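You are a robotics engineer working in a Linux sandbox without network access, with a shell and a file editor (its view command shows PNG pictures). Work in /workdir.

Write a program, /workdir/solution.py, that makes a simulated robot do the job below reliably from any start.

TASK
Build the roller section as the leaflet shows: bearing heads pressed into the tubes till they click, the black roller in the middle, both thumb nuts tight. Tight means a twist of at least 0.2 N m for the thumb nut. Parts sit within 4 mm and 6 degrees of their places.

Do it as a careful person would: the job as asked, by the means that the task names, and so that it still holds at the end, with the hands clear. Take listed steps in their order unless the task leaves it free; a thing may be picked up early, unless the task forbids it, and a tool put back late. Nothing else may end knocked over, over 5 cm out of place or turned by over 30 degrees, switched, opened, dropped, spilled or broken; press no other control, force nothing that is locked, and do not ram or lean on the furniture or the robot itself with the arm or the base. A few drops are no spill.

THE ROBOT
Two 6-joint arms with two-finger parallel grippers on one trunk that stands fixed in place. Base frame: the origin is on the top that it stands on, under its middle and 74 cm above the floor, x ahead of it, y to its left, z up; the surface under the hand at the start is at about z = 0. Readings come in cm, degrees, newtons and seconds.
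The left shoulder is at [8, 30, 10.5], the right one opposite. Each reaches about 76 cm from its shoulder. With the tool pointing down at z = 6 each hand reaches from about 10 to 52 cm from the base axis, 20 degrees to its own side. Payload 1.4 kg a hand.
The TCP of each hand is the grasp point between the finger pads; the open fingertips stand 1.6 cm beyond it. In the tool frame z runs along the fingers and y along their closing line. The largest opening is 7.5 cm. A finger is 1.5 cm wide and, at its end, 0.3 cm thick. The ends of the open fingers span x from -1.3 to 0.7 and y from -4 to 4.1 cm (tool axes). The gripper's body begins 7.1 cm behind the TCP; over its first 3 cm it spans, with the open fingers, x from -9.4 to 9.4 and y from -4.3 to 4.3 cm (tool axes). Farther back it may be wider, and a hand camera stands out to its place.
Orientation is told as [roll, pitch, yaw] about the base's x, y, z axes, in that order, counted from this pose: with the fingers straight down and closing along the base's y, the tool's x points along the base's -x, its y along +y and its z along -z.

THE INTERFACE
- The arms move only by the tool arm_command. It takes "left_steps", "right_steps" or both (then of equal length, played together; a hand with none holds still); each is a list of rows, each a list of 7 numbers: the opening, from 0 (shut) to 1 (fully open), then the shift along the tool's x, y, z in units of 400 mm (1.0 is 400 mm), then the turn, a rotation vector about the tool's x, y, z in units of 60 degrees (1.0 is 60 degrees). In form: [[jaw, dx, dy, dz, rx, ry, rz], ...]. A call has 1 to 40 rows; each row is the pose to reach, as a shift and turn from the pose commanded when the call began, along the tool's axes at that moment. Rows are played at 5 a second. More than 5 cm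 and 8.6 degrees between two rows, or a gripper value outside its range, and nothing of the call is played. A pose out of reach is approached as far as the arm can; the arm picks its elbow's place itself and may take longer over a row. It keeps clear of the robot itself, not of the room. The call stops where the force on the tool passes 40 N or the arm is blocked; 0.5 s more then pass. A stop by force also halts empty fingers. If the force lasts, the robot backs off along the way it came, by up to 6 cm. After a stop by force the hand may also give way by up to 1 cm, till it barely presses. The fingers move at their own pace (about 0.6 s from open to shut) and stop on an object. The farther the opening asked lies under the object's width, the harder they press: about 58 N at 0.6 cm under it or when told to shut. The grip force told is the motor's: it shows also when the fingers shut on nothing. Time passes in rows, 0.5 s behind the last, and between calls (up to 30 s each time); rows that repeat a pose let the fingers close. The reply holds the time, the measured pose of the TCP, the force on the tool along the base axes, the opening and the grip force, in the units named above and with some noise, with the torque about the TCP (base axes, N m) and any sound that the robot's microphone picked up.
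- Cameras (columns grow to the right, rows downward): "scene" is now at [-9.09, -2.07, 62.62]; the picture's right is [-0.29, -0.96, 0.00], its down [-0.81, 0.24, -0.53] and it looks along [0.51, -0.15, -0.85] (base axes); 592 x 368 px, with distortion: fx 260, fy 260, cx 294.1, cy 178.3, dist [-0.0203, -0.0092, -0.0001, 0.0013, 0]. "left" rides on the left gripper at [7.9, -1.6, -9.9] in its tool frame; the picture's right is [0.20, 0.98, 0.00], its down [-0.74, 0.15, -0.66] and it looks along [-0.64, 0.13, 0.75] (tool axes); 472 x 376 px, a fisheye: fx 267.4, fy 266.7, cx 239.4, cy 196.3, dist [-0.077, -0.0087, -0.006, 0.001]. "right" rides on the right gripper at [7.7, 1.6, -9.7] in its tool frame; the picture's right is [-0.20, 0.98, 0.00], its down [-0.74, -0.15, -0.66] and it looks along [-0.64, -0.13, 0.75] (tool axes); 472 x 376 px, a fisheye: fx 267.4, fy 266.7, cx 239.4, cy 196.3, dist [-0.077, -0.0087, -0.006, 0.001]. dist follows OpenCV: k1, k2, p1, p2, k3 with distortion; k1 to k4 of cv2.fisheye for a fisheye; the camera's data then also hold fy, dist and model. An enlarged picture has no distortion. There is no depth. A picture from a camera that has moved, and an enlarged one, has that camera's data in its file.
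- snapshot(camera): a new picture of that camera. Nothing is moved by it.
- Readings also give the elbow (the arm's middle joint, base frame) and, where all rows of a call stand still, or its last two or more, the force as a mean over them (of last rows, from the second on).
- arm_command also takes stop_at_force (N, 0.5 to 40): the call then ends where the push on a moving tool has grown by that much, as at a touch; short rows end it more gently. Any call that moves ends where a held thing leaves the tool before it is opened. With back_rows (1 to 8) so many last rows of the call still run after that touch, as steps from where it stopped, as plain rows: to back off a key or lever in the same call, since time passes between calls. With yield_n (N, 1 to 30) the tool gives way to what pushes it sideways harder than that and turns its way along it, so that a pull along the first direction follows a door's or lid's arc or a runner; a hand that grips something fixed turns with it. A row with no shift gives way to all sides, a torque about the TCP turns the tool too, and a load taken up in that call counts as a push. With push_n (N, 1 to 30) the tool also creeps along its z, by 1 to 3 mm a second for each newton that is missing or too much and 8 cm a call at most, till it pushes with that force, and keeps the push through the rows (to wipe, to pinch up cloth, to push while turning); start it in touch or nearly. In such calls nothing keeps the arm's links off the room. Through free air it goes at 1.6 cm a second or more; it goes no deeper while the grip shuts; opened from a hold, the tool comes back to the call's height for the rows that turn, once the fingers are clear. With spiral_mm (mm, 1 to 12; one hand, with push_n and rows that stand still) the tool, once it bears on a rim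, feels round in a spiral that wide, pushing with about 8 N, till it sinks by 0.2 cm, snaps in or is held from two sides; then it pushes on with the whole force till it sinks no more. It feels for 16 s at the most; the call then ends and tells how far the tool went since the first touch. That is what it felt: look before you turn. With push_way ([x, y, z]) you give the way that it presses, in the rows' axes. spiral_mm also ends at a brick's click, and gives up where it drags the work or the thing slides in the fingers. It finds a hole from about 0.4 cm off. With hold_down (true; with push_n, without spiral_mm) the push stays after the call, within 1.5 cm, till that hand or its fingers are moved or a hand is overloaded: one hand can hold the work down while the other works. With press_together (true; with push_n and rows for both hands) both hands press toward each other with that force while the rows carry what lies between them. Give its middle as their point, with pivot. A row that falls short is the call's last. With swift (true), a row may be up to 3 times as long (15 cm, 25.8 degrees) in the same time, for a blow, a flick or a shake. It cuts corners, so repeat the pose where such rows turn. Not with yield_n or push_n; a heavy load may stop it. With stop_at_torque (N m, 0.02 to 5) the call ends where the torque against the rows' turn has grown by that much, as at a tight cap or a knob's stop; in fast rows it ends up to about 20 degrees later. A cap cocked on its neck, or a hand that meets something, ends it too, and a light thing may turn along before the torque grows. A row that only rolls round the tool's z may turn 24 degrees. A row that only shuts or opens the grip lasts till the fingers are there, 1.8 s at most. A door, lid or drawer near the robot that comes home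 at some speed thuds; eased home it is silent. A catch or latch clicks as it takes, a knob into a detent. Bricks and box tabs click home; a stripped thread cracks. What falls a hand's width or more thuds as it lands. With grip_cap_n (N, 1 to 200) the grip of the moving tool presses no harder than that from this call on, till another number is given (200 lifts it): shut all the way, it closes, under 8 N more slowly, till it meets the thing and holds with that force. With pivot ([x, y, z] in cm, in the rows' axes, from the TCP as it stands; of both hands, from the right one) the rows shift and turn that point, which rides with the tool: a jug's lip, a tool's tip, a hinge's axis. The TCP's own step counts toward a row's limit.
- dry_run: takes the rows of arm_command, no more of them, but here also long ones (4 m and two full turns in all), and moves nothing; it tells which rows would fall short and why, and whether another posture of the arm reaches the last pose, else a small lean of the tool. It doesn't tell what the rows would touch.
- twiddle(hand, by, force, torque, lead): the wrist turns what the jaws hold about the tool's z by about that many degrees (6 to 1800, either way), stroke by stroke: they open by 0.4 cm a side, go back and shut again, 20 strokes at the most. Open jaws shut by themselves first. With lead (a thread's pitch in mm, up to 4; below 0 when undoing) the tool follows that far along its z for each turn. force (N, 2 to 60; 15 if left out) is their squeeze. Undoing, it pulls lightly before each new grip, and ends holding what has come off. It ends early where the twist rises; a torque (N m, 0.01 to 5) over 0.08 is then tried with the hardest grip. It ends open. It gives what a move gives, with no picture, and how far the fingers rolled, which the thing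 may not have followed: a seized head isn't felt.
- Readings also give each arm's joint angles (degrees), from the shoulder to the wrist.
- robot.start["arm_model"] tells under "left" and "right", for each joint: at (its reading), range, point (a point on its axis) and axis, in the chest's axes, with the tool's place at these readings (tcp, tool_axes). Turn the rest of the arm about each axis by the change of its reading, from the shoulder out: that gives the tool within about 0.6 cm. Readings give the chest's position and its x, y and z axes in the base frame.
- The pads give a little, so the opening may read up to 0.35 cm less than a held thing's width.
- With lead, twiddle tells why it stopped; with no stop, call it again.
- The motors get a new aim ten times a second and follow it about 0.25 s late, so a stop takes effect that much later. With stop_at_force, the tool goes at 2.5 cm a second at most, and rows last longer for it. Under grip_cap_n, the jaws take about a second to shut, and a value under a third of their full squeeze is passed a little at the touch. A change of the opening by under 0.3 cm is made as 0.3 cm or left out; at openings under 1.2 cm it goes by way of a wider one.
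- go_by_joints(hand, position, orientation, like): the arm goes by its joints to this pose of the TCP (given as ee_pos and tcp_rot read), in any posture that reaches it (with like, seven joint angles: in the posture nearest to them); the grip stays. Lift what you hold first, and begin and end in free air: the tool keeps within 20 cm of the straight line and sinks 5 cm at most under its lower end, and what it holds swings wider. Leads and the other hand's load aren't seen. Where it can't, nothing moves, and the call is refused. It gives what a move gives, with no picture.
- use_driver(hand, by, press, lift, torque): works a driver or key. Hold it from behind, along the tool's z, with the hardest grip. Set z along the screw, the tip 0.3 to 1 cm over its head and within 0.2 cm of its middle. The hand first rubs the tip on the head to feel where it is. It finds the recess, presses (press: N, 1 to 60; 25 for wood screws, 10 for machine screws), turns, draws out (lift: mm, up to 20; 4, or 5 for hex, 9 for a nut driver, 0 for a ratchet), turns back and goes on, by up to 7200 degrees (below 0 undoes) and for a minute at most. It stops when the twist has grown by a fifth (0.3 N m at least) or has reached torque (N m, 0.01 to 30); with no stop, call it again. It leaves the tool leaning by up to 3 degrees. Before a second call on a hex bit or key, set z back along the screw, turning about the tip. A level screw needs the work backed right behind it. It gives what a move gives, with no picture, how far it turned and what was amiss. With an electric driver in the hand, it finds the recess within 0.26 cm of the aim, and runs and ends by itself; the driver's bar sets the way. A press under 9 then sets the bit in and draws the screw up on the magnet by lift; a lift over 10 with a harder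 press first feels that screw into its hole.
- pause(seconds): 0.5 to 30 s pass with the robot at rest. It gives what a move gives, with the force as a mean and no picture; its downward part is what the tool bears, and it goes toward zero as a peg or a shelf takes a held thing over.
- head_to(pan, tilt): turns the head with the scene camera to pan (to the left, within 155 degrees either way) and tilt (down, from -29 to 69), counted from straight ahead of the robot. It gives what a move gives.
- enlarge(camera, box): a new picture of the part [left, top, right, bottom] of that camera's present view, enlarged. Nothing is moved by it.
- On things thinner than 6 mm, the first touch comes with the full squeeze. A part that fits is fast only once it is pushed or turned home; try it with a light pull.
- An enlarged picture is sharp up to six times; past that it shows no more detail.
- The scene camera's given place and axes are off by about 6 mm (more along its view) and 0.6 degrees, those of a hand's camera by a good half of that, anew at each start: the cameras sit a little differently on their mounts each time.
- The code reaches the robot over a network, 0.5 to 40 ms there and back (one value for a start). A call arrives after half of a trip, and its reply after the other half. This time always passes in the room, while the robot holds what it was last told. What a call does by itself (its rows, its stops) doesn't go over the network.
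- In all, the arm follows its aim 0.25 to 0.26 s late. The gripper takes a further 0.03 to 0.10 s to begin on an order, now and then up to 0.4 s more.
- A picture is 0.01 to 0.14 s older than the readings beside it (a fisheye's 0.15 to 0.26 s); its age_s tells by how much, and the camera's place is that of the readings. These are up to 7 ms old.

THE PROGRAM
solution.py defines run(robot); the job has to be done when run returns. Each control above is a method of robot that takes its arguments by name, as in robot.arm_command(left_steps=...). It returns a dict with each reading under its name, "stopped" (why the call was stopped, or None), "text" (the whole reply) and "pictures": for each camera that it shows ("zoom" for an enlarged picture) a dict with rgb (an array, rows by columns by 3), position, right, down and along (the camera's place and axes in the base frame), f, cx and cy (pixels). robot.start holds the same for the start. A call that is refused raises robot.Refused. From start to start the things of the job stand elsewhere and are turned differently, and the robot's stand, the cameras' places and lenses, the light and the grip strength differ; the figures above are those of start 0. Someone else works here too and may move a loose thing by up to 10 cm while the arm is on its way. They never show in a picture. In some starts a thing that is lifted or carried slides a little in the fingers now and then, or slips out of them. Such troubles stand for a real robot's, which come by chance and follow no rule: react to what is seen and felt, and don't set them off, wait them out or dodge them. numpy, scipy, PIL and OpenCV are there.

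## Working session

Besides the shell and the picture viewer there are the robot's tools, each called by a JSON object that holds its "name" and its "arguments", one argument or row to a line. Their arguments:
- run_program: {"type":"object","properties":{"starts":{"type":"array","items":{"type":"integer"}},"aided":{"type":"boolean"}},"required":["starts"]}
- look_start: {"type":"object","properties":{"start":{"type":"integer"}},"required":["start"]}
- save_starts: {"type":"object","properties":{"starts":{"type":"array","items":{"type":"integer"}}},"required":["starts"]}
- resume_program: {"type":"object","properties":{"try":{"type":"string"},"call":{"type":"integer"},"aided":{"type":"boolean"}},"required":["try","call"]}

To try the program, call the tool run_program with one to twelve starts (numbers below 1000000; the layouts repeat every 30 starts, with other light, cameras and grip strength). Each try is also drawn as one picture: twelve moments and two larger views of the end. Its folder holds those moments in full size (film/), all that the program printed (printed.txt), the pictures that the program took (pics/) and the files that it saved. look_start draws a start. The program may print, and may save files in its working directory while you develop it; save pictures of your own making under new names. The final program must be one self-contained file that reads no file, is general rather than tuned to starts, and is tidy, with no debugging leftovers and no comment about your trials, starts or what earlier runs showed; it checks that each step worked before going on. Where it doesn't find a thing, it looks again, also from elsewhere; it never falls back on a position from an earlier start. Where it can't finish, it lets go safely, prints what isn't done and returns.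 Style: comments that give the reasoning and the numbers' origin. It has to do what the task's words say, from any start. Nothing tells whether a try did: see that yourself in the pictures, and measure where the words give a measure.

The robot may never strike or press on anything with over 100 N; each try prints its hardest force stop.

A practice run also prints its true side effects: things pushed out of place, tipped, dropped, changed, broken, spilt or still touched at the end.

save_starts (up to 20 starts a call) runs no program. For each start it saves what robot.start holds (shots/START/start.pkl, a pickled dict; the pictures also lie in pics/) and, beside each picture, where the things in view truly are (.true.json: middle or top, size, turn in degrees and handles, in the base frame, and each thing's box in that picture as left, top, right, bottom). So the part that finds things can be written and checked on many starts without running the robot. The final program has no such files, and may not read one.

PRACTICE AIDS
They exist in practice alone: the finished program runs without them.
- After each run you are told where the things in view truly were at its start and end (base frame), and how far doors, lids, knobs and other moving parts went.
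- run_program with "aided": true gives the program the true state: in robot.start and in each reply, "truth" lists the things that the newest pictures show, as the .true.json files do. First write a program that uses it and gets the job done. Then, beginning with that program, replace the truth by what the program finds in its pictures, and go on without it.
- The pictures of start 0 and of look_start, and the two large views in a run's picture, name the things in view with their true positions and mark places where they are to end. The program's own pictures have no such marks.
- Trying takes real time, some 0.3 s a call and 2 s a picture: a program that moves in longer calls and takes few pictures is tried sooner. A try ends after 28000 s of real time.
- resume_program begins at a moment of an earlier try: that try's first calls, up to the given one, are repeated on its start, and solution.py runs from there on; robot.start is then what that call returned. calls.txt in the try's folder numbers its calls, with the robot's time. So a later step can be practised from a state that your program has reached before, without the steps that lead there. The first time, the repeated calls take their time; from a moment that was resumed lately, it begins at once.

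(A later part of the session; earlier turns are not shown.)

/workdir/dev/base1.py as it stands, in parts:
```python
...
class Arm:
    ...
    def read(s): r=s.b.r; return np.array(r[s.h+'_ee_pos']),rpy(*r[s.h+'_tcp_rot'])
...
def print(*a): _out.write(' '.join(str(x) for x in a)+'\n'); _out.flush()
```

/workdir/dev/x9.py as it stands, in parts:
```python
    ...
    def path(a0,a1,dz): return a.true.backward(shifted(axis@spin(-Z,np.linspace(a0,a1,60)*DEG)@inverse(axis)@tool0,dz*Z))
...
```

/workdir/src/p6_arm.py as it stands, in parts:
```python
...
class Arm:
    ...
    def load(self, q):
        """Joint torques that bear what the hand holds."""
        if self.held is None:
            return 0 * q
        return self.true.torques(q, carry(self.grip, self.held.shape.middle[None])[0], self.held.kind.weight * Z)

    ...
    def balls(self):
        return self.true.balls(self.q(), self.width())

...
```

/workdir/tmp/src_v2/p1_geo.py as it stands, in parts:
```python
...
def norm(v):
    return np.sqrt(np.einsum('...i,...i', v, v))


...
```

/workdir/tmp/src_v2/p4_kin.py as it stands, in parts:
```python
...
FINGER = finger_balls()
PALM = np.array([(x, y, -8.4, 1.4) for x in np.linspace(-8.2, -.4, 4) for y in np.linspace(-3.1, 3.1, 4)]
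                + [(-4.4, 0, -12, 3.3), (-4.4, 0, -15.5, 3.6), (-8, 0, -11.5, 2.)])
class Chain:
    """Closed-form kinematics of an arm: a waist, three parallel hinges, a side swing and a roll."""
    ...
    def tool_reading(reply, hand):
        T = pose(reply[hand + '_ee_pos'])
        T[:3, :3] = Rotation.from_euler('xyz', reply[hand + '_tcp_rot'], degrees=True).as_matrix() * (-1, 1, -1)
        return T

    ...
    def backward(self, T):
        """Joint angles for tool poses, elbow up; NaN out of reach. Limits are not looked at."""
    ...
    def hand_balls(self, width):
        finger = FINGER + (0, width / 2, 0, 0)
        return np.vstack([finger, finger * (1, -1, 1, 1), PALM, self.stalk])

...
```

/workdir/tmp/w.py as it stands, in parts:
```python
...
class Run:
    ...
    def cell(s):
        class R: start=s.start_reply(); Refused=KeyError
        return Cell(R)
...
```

View /workdir/runs/028_start6/film.png

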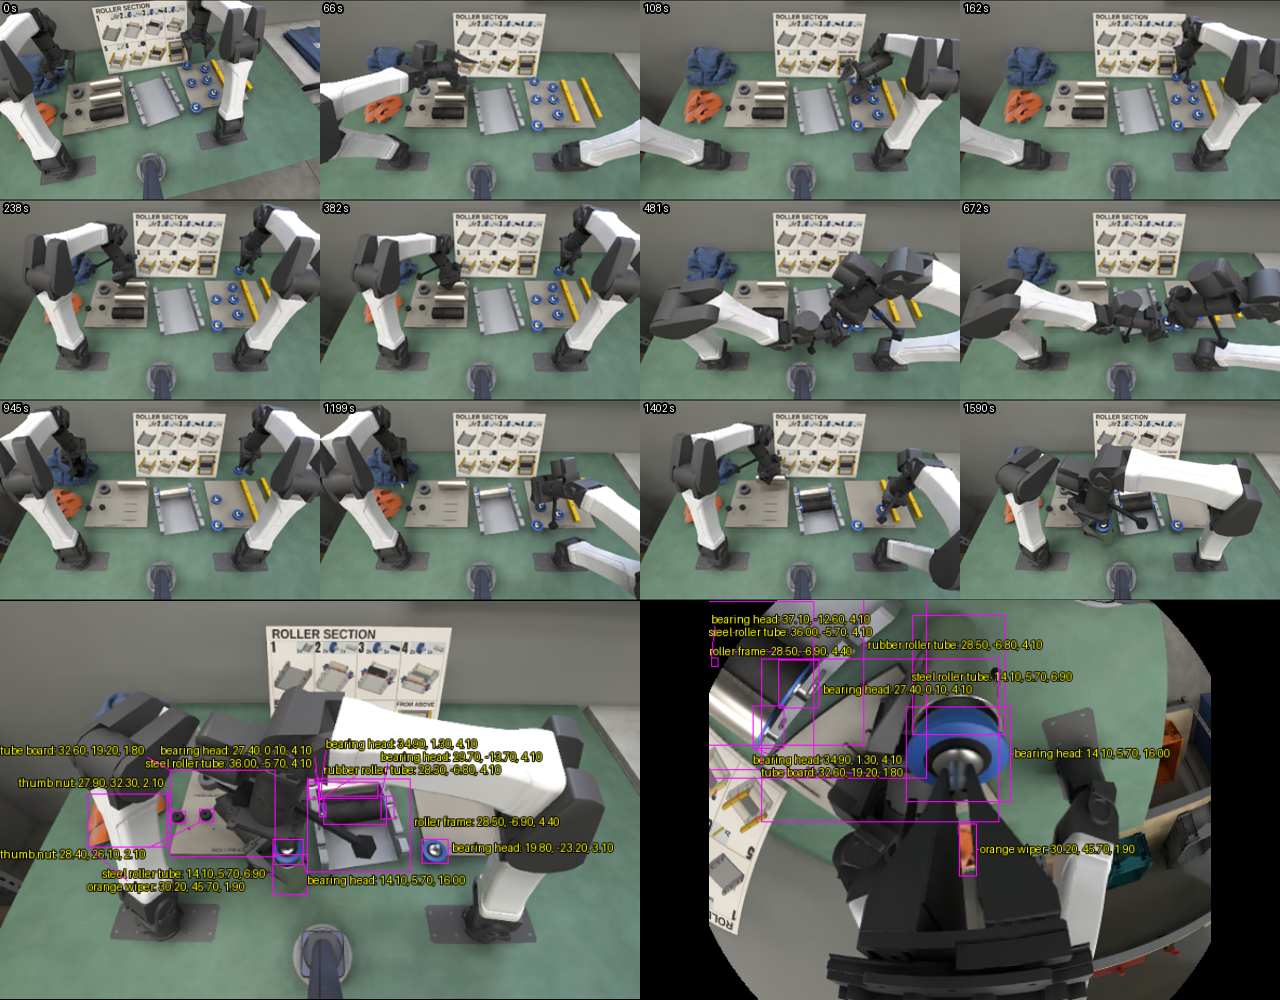

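```bash
cd /workdir; cat > tmp/k5.py <<'E'
exec(open('/workdir/tmp/w.py').read())
import os
best={}; bad=None
for d in sorted(glob.glob('/workdir/runs/02[78]_*')):
    if not os.path.exists(d+'/dbg.pkl'): continue
    R=Run(d.split('/')[-1]); c=R.cell()
    nF=2*len(FINGER); nH=len(c.left.true.hand_balls(0)); nP=nF+len(PALM)
    parts={'finger':slice(0,nF),'palm':slice(nF,nF+16),'motor':slice(nF+16,nP),'cam':slice(nP,nH),'wrist':slice(nH,nH+4),'fore':slice(nH+4,nH+10),'upper':slice(nH+10,None)}
    for i,(n,k,r) in enumerate(R.log):
        if 'left_ee_pos' not in r or n!='arm_command': continue
        if norm(np.array(r['left_ee_pos'])-r['right_ee_pos'])>30: continue
        q=[a.read.backward(Chain.tool_reading(r,a.hand)) for a in c.arms]
        B=[a.read.balls(x,r[a.hand+'_grip_width']) for a,x in zip(c.arms,q)]
        D=cdist(B[0][:,:3],B[1][:,:3])-B[0][:,3:]-B[1][:,3]
        M={(a,b):min(D[parts[a],parts[b]].min(),D[parts[b],parts[a]].min()) for a in parts for b in parts if a<=b}
        if d.endswith('028_start6') and i>800:
            if 'other arm' in r['text'] and bad is None: bad=M
        else:
            for kk,v in M.items(): best[kk]=min(best.get(kk,(99,)),(v,d[-11:],i))
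for kk in sorted(bad,key=bad.get)[:16]: print(kk,f'{bad[kk]:.1f} others {best[kk][0]:.1f}',best[kk][1:])
E
python tmp/k5.py; grep -n "SETBACK\|plans\|hover\|pick" runs/028_start6/out.txt | cut -c1-170 | head -70
```

```text
('cam', 'finger') 4.2 others -0.0 ('028_start15', 298)
('fore', 'wrist') 4.7 others 4.4 ('/028_start6', 546)
('finger', 'fore') 5.6 others 5.2 ('/028_start6', 553)
('fore', 'palm') 5.6 others 5.3 ('/028_start6', 546)
('cam', 'palm') 6.5 others 1.1 ('028_start15', 458)
('fore', 'motor') 7.1 others 7.0 ('/028_start6', 546)
('finger', 'upper') 7.6 others 6.6 ('/028_start6', 249)
('palm', 'upper') 7.8 others 8.0 ('/028_start6', 546)
('finger', 'finger') 7.8 others -0.0 ('027_start13', 343)
('finger', 'palm') 8.3 others 0.4 ('/027_start0', 359)
('upper', 'wrist') 8.8 others 7.8 ('/028_start6', 551)
('cam', 'motor') 9.1 others 4.5 ('028_start15', 296)
('motor', 'upper') 9.5 others 9.3 ('/028_start6', 550)
('finger', 'motor') 11.6 others 2.4 ('/027_start0', 586)
('finger', 'wrist') 12.6 others 1.2 ('028_start19', 122)
('cam', 'cam') 13.1 others 8.1 ('027_start17', 842)
40:[80|142] plans [8.38 6.09 5.09 7.7  8.38]
41:[80|142] pick right bearing head [ 43.67 -27.82   3.12] 0.80 2.75 [-0.34  0.    2.69] [ 0.34  0.   -0.94]
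47:[89|163] pick left steel tube [32.85 13.24  3.74] 0.97 2.35 [0.  0.  1.5] [-0.94  0.   -0.34]
53:[98|182] hover left steel tube 2.19 [14.   9.   6.5] [0. 0. 1.] [ 0.91 -0.24 -0.35]
54:[98|182] SETBACK no free way for the left arm
67:[114|210] plans [8.38 6.09 9.63 5.09 7.7  8.38]
68:[114|210] hover left steel tube 25.96 [32.85 13.24  3.74] [0.01 1.   0.  ] [-0.01 -0.34 -0.94]
71:[122|235] pick left steel tube [40.89 13.18  3.72] 1.08 2.35 [0.  0.  1.5] [-0.94  0.   -0.34]
77:[131|249] hover left steel tube 2.27 [14.   9.   6.5] [0. 0. 1.] [ 0.81 -0.47 -0.34]
78:[131|249] SETBACK no free way for the left arm
91:[147|279] plans [8.38 6.09 9.63 5.09 7.7  8.38]
92:[147|279] hover left steel tube 26.03 [40.89 13.18  3.72] [ 0.01  1.   -0.  ] [-0.   -0.34 -0.94]
95:[155|305] pick left steel tube [32.93 13.26  3.8 ] 0.84 2.35 [0.  0.  1.5] [-0.94  0.   -0.34]
101:[164|318] hover left steel tube 2.21 [14.   9.   6.5] [0. 0. 1.] [ 0.82 -0.47 -0.34]
102:[164|318] SETBACK no free way for the left arm
115:[180|348] plans [8.38 6.09 9.63 5.09 7.7  8.38]
116:[180|348] hover left steel tube 26.03 [32.85 13.24  3.74] [0.01 1.   0.  ] [-0.01 -0.34 -0.94]
119:[188|373] pick left steel tube [40.95 13.21  3.8 ] 0.92 2.35 [0.  0.  1.5] [-0.94  0.   -0.34]
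125:[197|387] hover left steel tube 2.18 [14.   9.   6.5] [0. 0. 1.] [ 0.82 -0.47 -0.34]
126:[197|387] SETBACK no free way for the left arm
139:[213|419] plans [8.38 6.09 9.63 5.09 7.7  8.38]
140:[213|419] hover left steel tube 25.98 [40.89 13.18  3.72] [ 0.01  1.   -0.  ] [-0.01 -0.34 -0.94]
143:[221|443] pick left steel tube [32.92 13.16  3.76] 1.59 1.94 [ 0.  0. -3.] [-0.98  0.    0.17]
149:[230|457] hover left steel tube 2.61 [ 14.  -15.    6.5] [ 0. -0. -1.] [ 0.26 -0.95 -0.18]
153:[237|476] hover right bearing head 3.66 [ 13.99 -15.07  12.85] [-0.    0.02  1.  ] [ 0.17  0.28 -0.95]
168:[256|510] plans [6.58 5.22 5.26 5.69 7.26 6.86]
169:[256|510] hover left steel tube 6.57 [32.85 13.24  3.74] [0.01 1.   0.  ] [-0.01 -0.2  -0.98]
172:[264|532] pick right bearing head [ 39.71 -36.11   3.09] 0.80 3.56 [-0.5   0.    2.62] [ 0.5   0.   -0.87]
178:[273|548] pick left steel tube [32.58 14.5   4.19] 0.94 1.70 [ 0.   0.  -1.5] [-0.98  0.    0.17]
184:[282|566] hover left steel tube 1.61 [44.   -5.    8.95] [ 0. -0. -1.] [ 0.99 -0.   -0.17]
190:[291|585] hover right bearing head 2.80 [44.02 -5.17 15.36] [-0.    0.01  1.  ] [ 0.35  0.34 -0.87]
193:[294|591] SETBACK the steel tube is not where it should be
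196:[301|603] SETBACK the right arm stopped: stopped in row 15 (right hand): the held thing left the tool; the commanded pose is now the measured one
212:[316|620] plans [6.58 5.22 5.26 5.69 7.26 6.86]
213:[316|620] pick right bearing head [ 32.6  -34.35   3.1 ] 0.81 4.96 [-0.64  0.    2.52] [ 0.64  0.   -0.77]
219:[325|644] hover left steel tube 0.70 [ 14.   -15.     8.95] [ 0. -0. -1.] [-0.   -0.98 -0.2 ]
225:[335|666] hover right bearing head 4.32 [ 14.05 -15.11  15.31] [-0.    0.01  1.  ] [ 0.32  0.54 -0.78]
241:[355|701] hover left steel tube 2.78 [32.85 13.24  3.74] [0.01 1.   0.  ] [-0.   -0.32 -0.95]
247:[367|728] pick left steel tube [32.87 13.24  3.86] 0.62 0.60 [0.  0.  1.5] [-0.98  0.   -0.17]
253:[376|746] hover left steel tube 0.43 [35.78 -6.53  4.1 ] [-0.15  0.99 -0.  ] [ 0.02 -0.18 -0.98]
321:[448|851] plans [5.98 6.09 5.09 7.7  8.38  inf]
322:[448|851] pick right bearing head [ 48.66 -38.57   1.88] 0.80 2.75 [-0.34  0.    2.69] [ 0.34  0.   -0.94]
328:[457|875] pick left black tube [24.85 13.31  3.7 ] 0.96 2.35 [0.  0.  1.5] [-0.94  0.   -0.34]
335:[467|894] hover left black tube 2.22 [14.   9.   6.5] [0. 0. 1.] [ 0.91 -0.24 -0.34]
336:[467|894] SETBACK no free way for the left arm
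346:[483|922] plans [5.98 6.09 5.09 7.7  8.38  inf]
347:[483|922] hover left black tube 2.22 [14.   9.   6.5] [0. 0. 1.] [ 0.91 -0.24 -0.34]
348:[483|922] SETBACK no free way for the left arm
358:[499|955] plans [5.98 6.09 5.09 7.7  8.38  inf]
359:[499|955] hover left black tube 2.22 [14.   9.   6.5] [0. 0. 1.] [ 0.91 -0.24 -0.34]
360:[499|955] SETBACK no free way for the left arm
370:[515|992] plans [5.98 6.09 5.09 7.7  8.38  inf]
371:[515|992] hover left black tube 2.22 [14.   9.   6.5] [0. 0. 1.] [ 0.91 -0.24 -0.34]
372:[515|992] SETBACK no free way for the left arm
382:[531|1027] plans [5.98 6.09 5.09 7.7  8.38  inf]
383:[531|1027] hover left black tube 5.45 [14.   5.   6.5] [0. 0. 1.] [-0.66 -0.66 -0.34]
389:[540|1051] hover right bearing head 1.89 [14.07  4.98 13.41] [0.02 0.01 1.  ] [ 0.07  0.32 -0.95]
403:[558|1084] plans [5.99 5.22 5.69 7.26 6.86  inf]
404:[558|1084] hover left black tube 5.70 [24.85 13.31  3.7 ] [ 0.01  1.   -0.  ] [-0.   -0.35 -0.94]
409:[568|1107] pick right bearing head [ 32.67 -26.53   3.1 ] 0.81 3.52 [-0.5   0.    2.62] [ 0.5   0.   -0.87]
420:[582|1128] pick left black tube [24.68 14.6   3.99] 0.34 3.89 [ 0.   0.  -1.5] [-0.98  0.    0.17]
426:[591|1141] hover left black tube 3.81 [14.    5.    8.95] [ 0. -0. -1.] [ 0.7  -0.7  -0.17]
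432:[600|1160] hover right bearing head 2.61 [14.13  4.97 15.49] [-0.    0.02  1.  ] [-0.13  0.48 -0.87]
434:[602|1164] SETBACK the right arm stopped: stopped in row 9 (right hand): the held thing left the tool; the commanded pose is now the measured one
447:[617|1184] plans [5.99 5.22 5.69 7.26 6.86  inf]
448:[617|1184] pick right bearing head [ 32.7  -23.43   3.1 ] 0.87 4.96 [-0.64  0.    2.52] [ 0.64  0.   -0.77]
450:[620|1200] pick right bearing head [ 28.62 -27.46   3.31] 1.02 4.96 [-0.64  0.    2.52] [ 0.64  0.   -0.77]
456:[629|1213] hover left black tube 0.39 [ 14.   -15.     8.95] [ 0. -0. -1.] [-0.   -0.98 -0.22]
462:[639|1234] hover right bearing head 4.37 [ 13.9  -15.06  15.29] [-0.    0.01  1.  ] [ 0.32  0.54 -0.78]
477:[658|1268] hover left black tube 2.59 [32.92 13.04  3.74] [0.01 1.   0.  ] [-0.   -0.28 -0.96]
```

```bash
cd /workdir; for s in 10 11; do echo == $s; n=$(grep -n -m1 "has not stayed" runs/028_start$s/out.txt | cut -d: -f1); sed -n "$((n-75)),$((n))p" runs/028_start$s/out.txt | grep -v "settle" | cut -c1-200; done
```

```text
== 10
[761|1329]   sight thumb nut 0.93 0.80 70 [-0.09  0.18  0.12] 0.35 err[-0.19  0.19 -0.01] t1
[761|1329]   descent thumb nut [-0.16  0.15  0.37] [1.3, -0.9, 2.9]
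[761|1329]   touch 8.69 err[-0.19  0.19 -0.01] t1
[764|1334]   sight thumb nut 0.78 1.00 72 [ 0.1  -0.2  -0.13] 0.57 err[-0.06 -0.02 -0.16] t0
[764|1334]   sight frame 0.65 0.90 295 [-0.13 -0.04  0.12] 0.15 err[-0.4   0.14  0.21] t0
[774|1347]   sight thumb nut 0.88 0.77 70 [-0.13  0.22  0.14] 0.57 err[-0.17  0.19 -0.01] t1
[774|1347]   descent thumb nut [-0.16  0.22  0.45] [1.8, -2.3, 4.0]
[774|1347]   touch 8.68 err[-0.17  0.19 -0.01] t1
[777|1352]   sight thumb nut 0.77 0.94 70 [ 0.15 -0.22 -0.15] 0.48 err[-0.05 -0.09 -0.16] t0
[777|1352]   sight frame 0.64 0.90 293 [-0.14 -0.07  0.16] 0.19 err[-0.41  0.11  0.25] t0
[787|1366]   sight thumb nut 0.93 0.77 70 [-0.13  0.2   0.13] 0.39 err[-0.22  0.2  -0.01] t1
[787|1366]   descent thumb nut [-0.03  0.29  0.4 ] [2.2, -1.4, 4.1]
[787|1366]   touch 8.69 err[-0.22  0.2  -0.01] t1
[790|1371]   sight thumb nut 0.78 0.97 70 [ 0.07 -0.16 -0.11] 0.29 err[-0.08 -0.08 -0.09] t0
[790|1371]   sight frame 0.63 0.95 301 [-0.13 -0.1   0.19] 0.21 err[-0.4   0.08  0.28] t0
[796|1381]   sight thumb nut 0.90 0.77 70 [-0.07  0.16  0.11] 0.31 err[-0.17  0.24  0.02] t1
[796|1381]   descent thumb nut [-0.23  0.43  0.4 ] [2.0, -2.9, 2.9]
[796|1381]   touch 8.72 err[-0.17  0.24  0.02] t1
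[799|1386]   sight thumb nut 0.78 1.00 72 [ 0.12 -0.22 -0.14] 0.52 err[ 0.04 -0.07 -0.1 ] t0
[799|1386]   sight frame 0.63 0.95 300 [-0.1  -0.04  0.18] 0.24 err[-0.37  0.15  0.27] t0
[809|1400]   sight thumb nut 0.95 0.77 70 [-0.11  0.22  0.14] 0.47 err[-0.18  0.13  0.01] t0
[809|1400]   descent thumb nut [-0.34  0.33  0.39] [2.5, -2.0, 4.1]
[809|1400]   touch 8.71 err[-0.18  0.13  0.01] t0
[812|1404]   sight thumb nut 0.77 0.97 70 [ 0.09 -0.17 -0.12] 0.13 err[-0.02  0.02 -0.15] t1
[812|1404]   sight frame 0.62 0.95 295 [-0.12 -0.04  0.12] 0.40 err[-0.39  0.16  0.21] t0
[822|1418]   sight thumb nut 0.90 0.77 70 [-0.09  0.16  0.11] 0.10 err[-0.16  0.18 -0.03] t1
[822|1418]   descent thumb nut [-0.23  0.32  0.41] [1.4, -1.7, 5.7]
[822|1418]   touch 8.67 err[-0.16  0.18 -0.03] t1
[825|1422]   sight thumb nut 0.78 1.00 70 [ 0.1  -0.17 -0.12] 0.16 err[-0.07  0.02 -0.05] t1
[825|1422]   sight frame 0.60 0.95 301 [-0.14 -0.03  0.18] 0.32 err[-0.41  0.16  0.27] t0
[835|1435]   sight thumb nut 0.91 0.69 70 [-0.09  0.17  0.12] 0.13 err[-0.18  0.15 -0.03] t1
[835|1435]   descent thumb nut [-0.22  0.47 -0.35] [2.3, -1.8, 3.4]
[835|1435]   touch 7.98 err[-0.18  0.15 -0.03] t1
[840|1442]   sight thumb nut 0.34 0.29 32 [ 3.5  -0.68  2.19] 3.49 err[ 3.09 -2.78  5.86] t126
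[840|1442] SETBACK the thumb nut has not stayed in its place
== 11
[860|1469]   sight thumb nut 0.77 0.83 69 [ 0.01 -0.   -0.  ] 0.15 err[ 0.22 -0.15 -0.07] t1
[860|1469]   sight frame 0.74 0.96 317 [-0.06 -0.02  0.17] 0.29 err[-0.04  0.2   0.26] t0
[870|1484]   sight thumb nut 0.89 0.85 70 [-0.11  0.22  0.14] 0.65 err[0.05 0.16 0.01] t0
[870|1484]   descent thumb nut [-0.17  0.38  0.4 ] [1.5, -2.2, 2.9]
[870|1484]   touch 8.71 err[0.05 0.16 0.01] t0
[873|1489]   sight thumb nut 0.80 0.83 69 [ 0.07 -0.13 -0.09] 0.23 err[ 0.13  0.01 -0.04] t0
[873|1489]   sight frame 0.76 0.95 298 [-0.1 -0.   0.1] 0.34 err[-0.08  0.22  0.19] t0
[883|1504]   sight thumb nut 0.90 0.88 69 [-0.08  0.16  0.1 ] 0.31 err[0.02 0.15 0.  ] t1
[883|1504]   descent thumb nut [-0.07  0.25  0.46] [1.7, -1.1, 1.5]
[883|1504]   touch 8.69 err[0.02 0.15 0.  ] t1
[886|1509]   sight thumb nut 0.80 0.80 69 [ 0.09 -0.16 -0.11] 0.36 err[ 0.16 -0.06 -0.14] t0
[886|1509]   sight frame 0.74 0.96 299 [-0.11  0.    0.09] 0.26 err[-0.08  0.22  0.18] t0
[894|1520]   sight thumb nut 0.91 0.88 69 [-0.1   0.17  0.11] 0.33 err[-0.01  0.16  0.  ] t0
[894|1520]   descent thumb nut [-0.14  0.22  0.48] [1.4, -2.5, 3.1]
[894|1520]   touch 8.69 err[-0.01  0.16  0.  ] t0
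[897|1525]   sight thumb nut 0.79 0.78 70 [ 0.11 -0.23 -0.14] 0.61 err[ 0.12 -0.15 -0.12] t0
[897|1525]   sight frame 0.76 0.95 297 [-0.11 -0.01  0.06] 0.30 err[-0.09  0.21  0.15] t0
[900|1530]   sight thumb nut 0.79 0.83 71 [-0.05  0.14  0.06] 0.88 err[0.19 0.05 0.04] t1
[900|1530]   sight frame 0.75 0.96 319 [-0.01 -0.02  0.21] 0.28 err[0.  0.2 0.3] t0
[909|1543]   sight thumb nut 0.91 0.88 70 [-0.04  0.08  0.07] 0.30 err[ 0.02  0.08 -0.01] t1
[909|1543]   descent thumb nut [-0.11  0.25  0.34] [1.8, -2.8, 4.6]
[909|1543]   touch 8.68 err[ 0.02  0.08 -0.01] t1
[912|1548]   sight thumb nut 0.80 0.80 69 [ 0.08 -0.14 -0.1 ] 0.34 err[ 0.18 -0.06 -0.12] t0
[912|1548]   sight frame 0.74 0.87 310 [-0.08  0.01  0.08] 0.30 err[-0.06  0.23  0.17] t0
[921|1559]   sight thumb nut 0.82 0.80 72 [ 0.07 -0.13 -0.06] 0.25 err[ 0.24 -0.16 -0.13] t1
[921|1559]   sight frame 0.74 0.91 310 [-0.07  0.01  0.08] 0.23 err[-0.05  0.23  0.17] t0
[931|1574]   sight thumb nut 0.91 0.85 69 [-0.14  0.28  0.17] 0.58 err[0.02 0.14 0.06] t2
[931|1574]   descent thumb nut [-0.47  0.71 -0.15] [1.2, -2.1, 3.3]
[931|1574]   touch 8.05 err[0.02 0.14 0.06] t2
[936|1580]   sight thumb nut 0.12 0.36 41 [-1.61  3.16 -1.5 ] 5.99 err[-2.22  0.77  2.36] t86
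[936|1580] SETBACK the thumb nut has not stayed in its place
```

```bash
cd /workdir; for d in runs/02[78]_*; do echo "$d: $(grep -h "touch \|hover.*thumb" $d/out.txt | sed -E 's/.*touch ([0-9.]+) err(\[[^]]*\]) (t[0-9]+).*/\1\2\3/; s/.*hover (.).*\] \[(.*)\]$/\n   \1 z=\2 |/' | tr '\n' ' ' | tr -s ' ' | sed 's/ \([lr] z=\)/\n    \1/g')"; done | cut -c1-330
```

```text
runs/027_start0: 
runs/027_start13: 
    l z= 0.18 -0.27 -0.95 | [801|1385] touch 8.63 [822|1413] touch 8.23
    l z= 0.4 -0.27 -0.87 | [1028|1769] touch 8.94 [1058|1808] touch 8.63 [1079|1837] touch 8.35 
runs/027_start14: 
runs/027_start17: 
    l z= 0.18 -0.05 -0.98 | [915|1812] touch 8.76 [931|1833] touch 8.71 [943|1849] touch 8.49 [952|1862] touch 8.72 [964|1878] touch 8.11
    l z= 0.49 -0.37 -0.79 | [1259|2488] touch 8.05 [1271|2506] touch 8.73 [1292|2537] touch 8.74 [1301|2552] touch 8.71 [1322|2583] touch 8.68 [1343|2611] touch 8.10 
runs/027_start18: 
runs/027_start2: 
    r z= 0.61 0.17 -0.77 | [688|1270] touch 8.76 [700|1287] touch 8.08
    r z= 0.32 0.09 -0.94 | [938|1712] touch 8.70 [949|1727] touch 8.24 
runs/027_start5: 
    l z= 0.4 -0.19 -0.9 | [787|1405] touch 8.63 [803|1428] touch 8.14
    r z= 0.6 0.22 -0.77 | [1055|1896] touch 8.60 [1063|1909] touch 7.90 
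runs/027_start8: 
    l z= 0.16 -0.29 -0.94 | [747|1407] touch 8.65 [761|1427] touch 8.03
    l z= 0.21 -0.44 -0.87 |
    r z= 0.17 0.03 -0.98 | [972|1833] touch 8.70 [987|1854] touch 8.74 [995|1866] touch 8.34 
runs/028_start1: 
runs/028_start10: 
    l z= 0.3 -0.4 -0.87 | 8.68[-0.23 0.18 -0.01]t1 8.70[-0.19 0.24 -0. ]t1 8.69[-0.19 0.19 -0.01]t1 8.68[-0.17 0.19 -0.01]t1 8.69[-0.22 0.2 -0.01]t1 8.72[-0.17 0.24 0.02]t1 8.71[-0.18 0.13 0.01]t0 8.67[-0.16 0.18 -0.03]t1 7.98[-0.18 0.15 -0.03]t1
    l z= 0.29 -0.41 -0.86 | 8.70[-0.23 0.2 -0. ]t1 8.74[-0.17 0.15 0.03]t1 8.67[-0.18 0.19 -0.01]t1 8.65[-0.25 0.14 -0.05]t1 8.69[-0.18 0.18 -0.01]t1 8.67[-0.16 0.16 -0.02]t1 8.30[-0.23 0.19 0.01]t1 
runs/028_start11: 
    l z= 0.26 -0.41 -0.87 | 8.74[0.12 0.11 0.05]t0 8.71[0.05 0.16 0.01]t0 8.69[0.02 0.15 0. ]t1 8.69[-0.01 0.16 0. ]t0 8.68[ 0.02 0.08 -0.01]t1 8.05[0.02 0.14 0.06]t2
    l z= 0.26 -0.42 -0.87 | 8.66[-0.02 0.11 -0.04]t1 8.05[0.02 0.11 0.05]t0 
runs/028_start12: 
    l z= 0.36 -0.34 -0.87 | 8.72[ 0.18 0.26 -0. ]t1 7.90[ 0.17 0.23 -0.1 ]t0
    l z= 0.14 -0.08 -0.99 | 8.74[-0.01 0.35 0.04]t2 8.06[-0. 0.32 0.05]t0 
runs/028_start15: 
    r z= 0.49 0.1 -0.87 | 8.76[-0.08 0.26 0.07]t1 8.75[-0.09 0.26 0.05]t1 8.74[-0.12 0.22 0.05]t1 8.08[-0. 0.23 0.07]t0
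    l z= 0.08 -0.15 -0.98 | 8.70[-0.09 0.29 0.01]t1 8.02[-0.08 0.35 0.03]t0 
runs/028_start16: 
runs/028_start19: 
    r z= 0.49 0.06 -0.87 | 8.70[0.82 0.01 0.01]t1 8.41[ 0.78 -0.04 0.02]t1 8.72[ 0.83 -0.03 0.02]t1 7.98[ 0.78 -0.04 -0.02]t0
    r z= 0.51 0.39 -0.77 | 8.65[ 0.51 -0.08 -0.05]t2 7.93[ 0.54 -0.01 -0.08]t0 
runs/028_start3: 
runs/028_start4: 
runs/028_start6: 
runs/028_start7: 
    l z= 0.38 -0.52 -0.77 | 8.69[ 1.32 1.11 -0. ]t1 8.68[ 1.32 1.06 -0.01]t1 7.94[ 1.27 1.03 -0.06]t0
    l z= 0.19 -0.27 -0.95 | 8.71[1.19 0.89 0.02]t2 8.04[1.23 0.88 0.06]t0 
runs/028_start9: 
    l z= 0.36 -0.35 -0.86 | 8.66[-0.2 0.43 -0.04]t1 8.00[-0.09 0.41 0. ]t0
    l z= 0.12 -0.13 -0.98 | 8.73[-0.19 0.41 0.02]t2 8.03[-0.27 0.4 0.01]t0 
```

```bash
cd /workdir; cat tmp/h3.py; cat tmp/fits.py; cat src/p3*.py; python - <<'E'
import pickle
d=pickle.load(open('/workdir/runs/028_start10/dbg.pkl','rb'))
for t in d['log'][787][2]['truth']: print(t)
E
```

```text
exec(open('/workdir/tmp/w.py').read())
R=Run(sys.argv[1]); ims=[]
for n in map(int,sys.argv[2:]):
    f=[f for f in R.fits if f['n']==n][0]; v=R.view(f['view']); im=drawballs(v,v.balls[v.balls[:,3]<.6])
    for nm,T in f['others']+[(f['shape'],f['T'])]:
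        if nm:
            for p in v.project(T,v.edges(R.shape(nm),T)[0]): cv2.circle(im,(int(p[0]),int(p[1])),3,(255,0,255),-1)
    ims.append(im)
sheet(ims,cols=2)
exec(open('/workdir/tmp/w.py').read())
R=Run(sys.argv[1]); a=[int(x) for x in sys.argv[2:]]; lo,hi=(a+[10**6])[:2] if a else (0,10**6)
best={}
for f in R.fits:
    k=(f['view'],f['shape'],tuple(f['guess'][:3,3].round(3)))
    if lo<=f['n']<=hi and (k not in best or f['edges']+.5*min(f['colour'],.8)>best[k]['edges']+.5*min(best[k]['colour'],.8)): best[k]=f
fs=list(best.values())[:16]; sheet([R.show(f,size=400 if len(fs)>4 else 470) for f in fs],cols=4)
# ---------------------------------------------------------------- pictures

def camera_pose(picture):
    T = pose(picture['position'])
    T[:3, :3] = Rotation.from_matrix(np.array([picture[k] for k in ('right', 'down', 'along')]).T).as_matrix()
    return T


class Lens:
    """Maps points in a camera's frame to pixels."""

    def __init__(self, picture):
        self.focal = np.array([picture['f'], picture.get('fy', picture['f'])])
        self.centre = np.array([picture['cx'], picture['cy']])
        self.dist = picture.get('dist')
        self.fisheye = picture.get('model') == 'fisheye'
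        self.size = np.array(picture['rgb'].shape[1::-1])

    def pixels(self, points):
        flat = points[..., :2] / np.maximum(points[..., 2:], .1)
        radius = norm(flat)[..., None] + 1e-9
        if self.fisheye:
            off = np.arctan(radius)
            flat = flat * off * np.polyval([*self.dist[::-1], 1], off * off) / radius
        elif self.dist is not None:
            flat = flat * np.polyval([self.dist[1], self.dist[0], 1], np.minimum(radius, 2) ** 2)
        return flat * self.focal + self.centre

    def covers(self, pixels, rim=4):
        inside = ((pixels > rim) & (pixels < self.size - 1 - rim)).all(-1)
        # The fisheye's picture ends in a circle of about 255 px.
        return inside & (norm(pixels - self.centre) < 245) if self.fisheye else inside


class View:
    """A picture with the true pose of its camera, prepared for matching edges and colours."""
    BINS = 8

    def __init__(self, picture, T, balls=np.zeros((0, 4))):
        self.lens, self.T, self.balls, self.rgb = Lens(picture), T, balls, picture['rgb']
        red, green, blue = cv2.split(cv2.GaussianBlur(self.rgb.astype(np.float32), (0, 0), 1.2) + 8)
        grey = (red + green + blue) / 3
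        # Ratios, so that neither the light's strength nor a shadow matters much.
        light, greenness, untinted = grey / np.median(grey), green / np.maximum(red, blue), np.abs(red - blue) < .3 * grey
        self.colours = {'blue': (blue > 1.45 * red) & (blue > 1.12 * green),
                        'yellow': (red > 1.6 * blue) & (green > 1.4 * blue) & (green > .62 * red),
                        'top': greenness > 1.07, 'dark': (light < .7) & untinted,
                        # Blackened steel may glint or mirror the top; unlike a shadow on the top it is hardly green.
                        'dim': untinted & ((light < .9) & (greenness < 1.12) | (light < .4))}
        self.colours['plain'] = ~(self.colours['top'] | self.colours['blue'] | (red > 1.6 * blue))
        self.colours['pale'] = self.colours['plain'] & ~self.colours['dark']
        # Colour counts extra: grey metal and the green top can be equally bright.
        planes = cv2.GaussianBlur(self.rgb.astype(np.float32), (0, 0), .8)
        planes += .6 * (planes - planes.mean(2, keepdims=True))
        self.dx, self.dy = (cv2.Sobel(planes, cv2.CV_32F, i, 1 - i) / 8 for i in (1, 0))
        xx, yy, xy = (np.einsum('ijk,ijk->ij', a, b) for a, b in ((self.dx,) * 2, (self.dy,) * 2, (self.dx, self.dy)))
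        strength = np.sqrt((xx + yy + np.hypot(xx - yy, 2 * xy)) / 2)
        self.faint = 2.2 * max(np.percentile(strength, 35), .6)
        facing = np.arctan2(2 * xy, xx - yy) / 2
        edges = cv2.Canny(*((20 * strength * f(facing)).astype(np.int16) for f in (np.cos, np.sin)),
                          20 * self.faint, 32 * self.faint, L2gradient=True) > 0
        bins = facing * self.BINS / np.pi
        self.to_edge = np.stack([cv2.distanceTransform(
            np.uint8(~edges | (np.abs((bins - k + self.BINS / 2) % self.BINS - self.BINS / 2) > .9)), cv2.DIST_L2, 3)
            for k in range(self.BINS)])

    def project(self, T, points):
        return self.lens.pixels(carry(inverse(self.T) @ T, points))

    def scale(self, T):
        """Pixels per cm at T."""
        return self.lens.focal[0] / norm(T[:3, 3] - self.T[:3, 3])

    def shows(self, T, points, others, near=False):
        """Which points are in the picture and hidden neither by the arms nor by other things."""
        eye, world = self.T[:3, 3], carry(T, points)
        keep = self.lens.covers(self.project(T, points))
        reach, centres = norm(world - eye), self.balls[:, :3] - eye
        along = unit(world - eye) @ centres.T
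        keep &= ~((norm(centres) ** 2 - along ** 2 < (1.4 * self.balls[:, 3]) ** 2)
                  & (along > 2 * self.balls[:, 3]) & (along < reach[:, None])).any(1)
        for other in others:
            local = carry(inverse(other.T), np.vstack([eye, world]))
            keep &= ~other.shape.hides(local[0], local[1:], shrink=-.1 if near else .1)
        return keep

    def edges(self, shape, T, others=(), hidden=False):
        """The edge points of a shape at T that should show, and their normals in the picture."""
        points, ways = shape.outline((inverse(T) @ self.T)[:3, 3])
        keep = slice(None) if hidden else self.shows(T, points, others)
        along = unit(self.project(T, points[keep] + .01 * ways[keep]) - self.project(T, points[keep]))
        return points[keep], along[:, ::-1] * (1, -1)

    def patches(self, shape, T, others=(), hidden=False):
        """The points on the coloured faces of a shape at T that should show, and their colours."""
        eye = (inverse(T) @ self.T)[:3, 3]
        pick = np.flatnonzero(shape.tints.astype(bool))
        pick = pick[::1 + len(pick) // 200]
        pick = pick[~shape.hides(eye, shape.skin[pick] + .05 * unit(eye - shape.skin[pick]), shrink=0)]
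        if not hidden:
            pick = pick[self.shows(T, shape.skin[pick], others)]
        return shape.skin[pick], shape.tints[pick]

    def sample(self, maps, pixels, *first):
        u, v = (np.clip(np.rint(pixels[..., i]).astype(int), 0, self.lens.size[i] - 1) for i in (0, 1))
        return maps[(*first, v, u)]

    def bins(self, normals):
        return np.rint(np.arctan2(normals[:, 1], normals[:, 0]) * self.BINS / np.pi).astype(int) % self.BINS

    def colour_share(self, T, points, tints):
        pixels = self.project(T, points)
        return sum(self.sample(self.colours[tint], pixels[..., tints == tint, :]).sum(-1)
                   for tint in set(tints)) / max(len(tints), 1)

    def offsets(self, pixels, normals, reach):
        """How far along its normal each point lies from the nearest edge of its direction; 99 with none in reach."""
        steps = np.arange(-np.ceil(reach) - 1, np.ceil(reach) + 2)
        where = (pixels[:, None] + steps[:, None] * normals[:, None]).astype(np.float32)
        dx, dy = (cv2.remap(d, where, None, cv2.INTER_CUBIC) for d in (self.dx, self.dy))
        nx, ny = normals.T[:, :, None, None]
        across, along = norm(dx * nx + dy * ny), norm(dy * nx - dx * ny)
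        before, here, after = across[:, :-2], across[:, 1:-1], across[:, 2:]
        peak = (here >= before) & (here > after) & (here > self.faint) & (along[:, 1:-1] < .6 * here)
        peak &= here > .25 * across.max(1, keepdims=True)
        found = np.where(peak, steps[1:-1] + .5 * (after - before) / np.maximum(2 * here - before - after, 1e-6), 99)
        return found[np.arange(len(found)), np.abs(found).argmin(1)]


SURE = .9      # a match of the right thing scores 1 to 1.4, a chance one seldom reaches this


class Sight:
    """A shape's pose as fitted to a picture, with its covariance and the share of edges and colours that agree."""

    def __init__(self, T, cov, edges=0., weakest=0., colour=0., count=0):
        self.T, self.cov, self.edges, self.colour, self.count = T, cov, edges, colour, count
        self.weakest = weakest      # the share among the edges of the direction that agrees least
        self.score = edges + .5 * min(colour, .8)
        self.clear = self.score > SURE or edges > .6        # from close by, steel takes the colour of what it mirrors


def sensitivity(view, T, points, normals):
    """Pixels that each edge point moves along its normal for a step of the pose."""
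    moved = view.project(nudged(T, np.vstack([np.zeros(6), 1e-4 * np.eye(6)])), points)
    return np.einsum('kni,ni->nk', moved[1:] - moved[0], normals) / 1e-4


def anneal(view, shape, guess, cov, others):
    """Search the poses that cov allows for the one whose edges and colours match best, from coarse to fine."""
    root = np.linalg.cholesky(cov)
    blur = max(view.scale(guess) * shape.size / 40, 1.5)
    crowd, best = None, guess
    while True:
        points, normals = view.edges(shape, best, others)
        if len(points) < 8:
            return best
        pick = RANDOM.permutation(len(points))[:90]
        points, normals = points[pick], normals[pick]
        patch, tints = (a[::3] for a in view.patches(shape, best, others))
        # Steps are drawn so that each moves the edges by about the present blur.
        effect = sensitivity(view, best, points, normals) @ root / blur
        stiffness = np.eye(6) + effect.T @ effect / len(points)
        if crowd is None:
            crowd = RANDOM.normal(size=(int(np.clip(60 * np.sqrt(np.linalg.det(stiffness)), 200, 12000)), 6))
            crowd[0] = 0
        else:
            steps = RANDOM.normal(size=(400, 6)) @ np.linalg.cholesky(np.linalg.inv(stiffness)).T
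            crowd = np.vstack([crowd, crowd[RANDOM.integers(len(crowd), size=400)] + .6 * steps])
        poses = nudged(guess, crowd @ root.T)
        near = view.sample(view.to_edge, view.project(poses, points), view.bins(normals))
        merit = (1 / (1 + (near / blur) ** 2)).mean(1) + .4 * view.colour_share(poses, patch, tints)
        order = np.argsort(.002 * norm(crowd) ** 2 - merit)
        crowd, best = crowd[order[:25]], poses[order[0]]
        if blur < 1.2:
            return best
        blur *= .78


def fit(view, shape, guess, cov, others=(), search=True):
    """The most likely pose of a shape in a view, given a guess with its covariance."""
    T = anneal(view, shape, guess, cov, others) if search else guess
    prior = np.linalg.inv(cov)
    # Edges are found to about 0.4 px, and the shapes are true to about 0.015 cm.
    noise = np.hypot(.4, .015 * view.scale(T))
    for width in noise * np.array([4, 3, 2.5, 2, 2, 2]):
        points, normals = view.edges(shape, T, others)
        if len(points) < 8:
            return Sight(guess, cov)
        miss = view.offsets(view.project(T, points), normals, 2 * width)
        effect = sensitivity(view, T, points, normals)
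        # Neighbouring points err together, so all of them count as 30 at the most.
        weight = np.maximum(1 - (miss / (2 * width)) ** 2, 0) ** 2 * min(1, 30 / len(points)) / noise ** 2
        known = prior + effect.T @ (weight[:, None] * effect)
        T = nudged(T, np.linalg.solve(known, effect.T @ (weight * miss) - prior @ gap(T, guess)))
    agree = 1 / (1 + (miss / (2 * noise)) ** 4)
    shares = np.linalg.eigvals(np.linalg.solve(normals.T @ normals + np.eye(2), normals.T @ (agree[:, None] * normals)))
    return Sight(T, np.linalg.inv(known), agree.mean(), shares.real.min(),
                 view.colour_share(T, *view.patches(shape, T, others)), len(points))


TOP_COLOUR = np.array([98, 124, 100])


def stitched(tiles, focal=1000):
    """One picture from enlarged tiles that share a camera pose."""
    lenses = [Lens(tile) for tile in tiles]
    corners = np.array([(np.array([(0, 0), lens.size - 1]) - lens.centre) / lens.focal for lens in lenses]) * focal
    centre = -np.floor(corners.min((0, 1)))
    size = np.ceil(corners.max((0, 1)) + centre).astype(int)
    rgb, filled = np.zeros((size[1], size[0], 3), np.float32), np.zeros(size[::-1], bool)
    for tile, lens in zip(tiles, lenses):
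        grow = focal / lens.focal
        warp = np.c_[np.diag(grow), centre - grow * lens.centre], tuple(size), None
        layer = cv2.warpAffine(np.float32(tile['rgb']), *warp, cv2.INTER_CUBIC, cv2.BORDER_REPLICATE)
        inside = cv2.warpAffine(np.ones(lens.size[::-1], np.uint8), *warp, cv2.INTER_NEAREST) > 0
        if (inside & filled).any():     # each tile has its own exposure
            layer *= np.median((rgb[inside & filled] + 1) / (layer[inside & filled] + 1))
        rgb[~filled] = layer[~filled]
        filled |= inside
    rgb *= TOP_COLOUR / np.median(rgb, (0, 1))      # the top fills most of it: this undoes the light's cast
    return {'rgb': np.uint8(np.clip(rgb, 0, 255)), 'f': focal, 'cx': centre[0], 'cy': centre[1]}


{'name': 'roller frame', 'centre': [35.0, -3.8, 4.4], 'size': [18.0, 22.5, 8.7], 'yaw': -83.0, 'tilt': 0, 'foot_top_z': [0.0, 8.7]}
{'name': 'steel roller tube', 'centre': [27.5, -4.9, 4.1], 'size': [5.0, 5.0, 13.0], 'yaw': 7.0, 'tilt': 90, 'foot_top_z': [1.5, 6.7]}
{'name': 'rubber roller tube', 'centre': [34.9, -3.9, 4.1], 'size': [5.0, 5.0, 13.0], 'yaw': 8.0, 'tilt': 90, 'foot_top_z': [0.9, 7.3]}
{'name': 'steel roller tube', 'centre': [42.4, -2.9, 4.1], 'size': [5.0, 5.0, 13.0], 'yaw': 8.0, 'tilt': 90, 'foot_top_z': [1.4, 6.8]}
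{'name': 'side guide', 'centre': [36.0, -12.0, 6.3], 'size': [1.8, 22.5, 2.4], 'yaw': -82.0, 'tilt': 3, 'foot_top_z': [5.0, 7.7]}
{'name': 'side guide', 'centre': [33.9, 4.3, 6.2], 'size': [1.8, 22.5, 2.4], 'yaw': -82.0, 'tilt': 0, 'foot_top_z': [5.0, 7.4]}
{'name': 'bearing head', 'centre': [41.5, 4.0, 4.1], 'size': [5.0, 5.0, 3.8], 'yaw': 8.0, 'tilt': 90, 'foot_top_z': [0.6, 7.6]}
{'name': 'bearing head', 'centre': [43.4, -9.9, 4.1], 'size': [5.0, 5.0, 3.8], 'yaw': -172.0, 'tilt': 90, 'foot_top_z': [0.6, 7.6]}
{'name': 'bearing head', 'centre': [35.9, -10.8, 4.1], 'size': [5.0, 5.0, 3.8], 'yaw': -172.0, 'tilt': 90, 'foot_top_z': [0.6, 7.6]}
{'name': 'bearing head', 'centre': [34.0, 3.1, 4.1], 'size': [5.0, 5.0, 3.8], 'yaw': -172.0, 'tilt': 90, 'foot_top_z': [0.6, 7.5]}
{'name': 'bearing head', 'centre': [26.6, 2.1, 4.1], 'size': [5.0, 5.0, 3.8], 'yaw': 7.0, 'tilt': 90, 'foot_top_z': [0.6, 7.6]}
{'name': 'bearing head', 'centre': [28.4, -11.9, 4.1], 'size': [5.0, 5.0, 3.8], 'yaw': 7.0, 'tilt': 90, 'foot_top_z': [0.7, 7.5]}
{'name': 'thumb nut', 'centre': [21.2, 37.5, 2.1], 'size': [2.7, 2.7, 1.8], 'yaw': 117.0, 'tilt': 0, 'foot_top_z': [1.2, 3.0]}
{'name': 'thumb nut', 'centre': [39.4, -11.1, 9.6], 'size': [2.7, 2.7, 1.8], 'yaw': -22.0, 'tilt': 1, 'foot_top_z': [8.7, 10.5]}
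{'name': 'leaflet', 'centre': [58.5, -3.0, 13.3], 'size': [42.0, 19.3, 26.5], 'yaw': -90.0, 'tilt': 0, 'foot_top_z': [0.0, 26.5]}
{'name': 'bearing board', 'centre': [32.5, -30.5, 0.6], 'size': [27.0, 26.0, 1.2], 'yaw': -90.0, 'tilt': 0, 'foot_top_z': [0.0, 1.2]}
```

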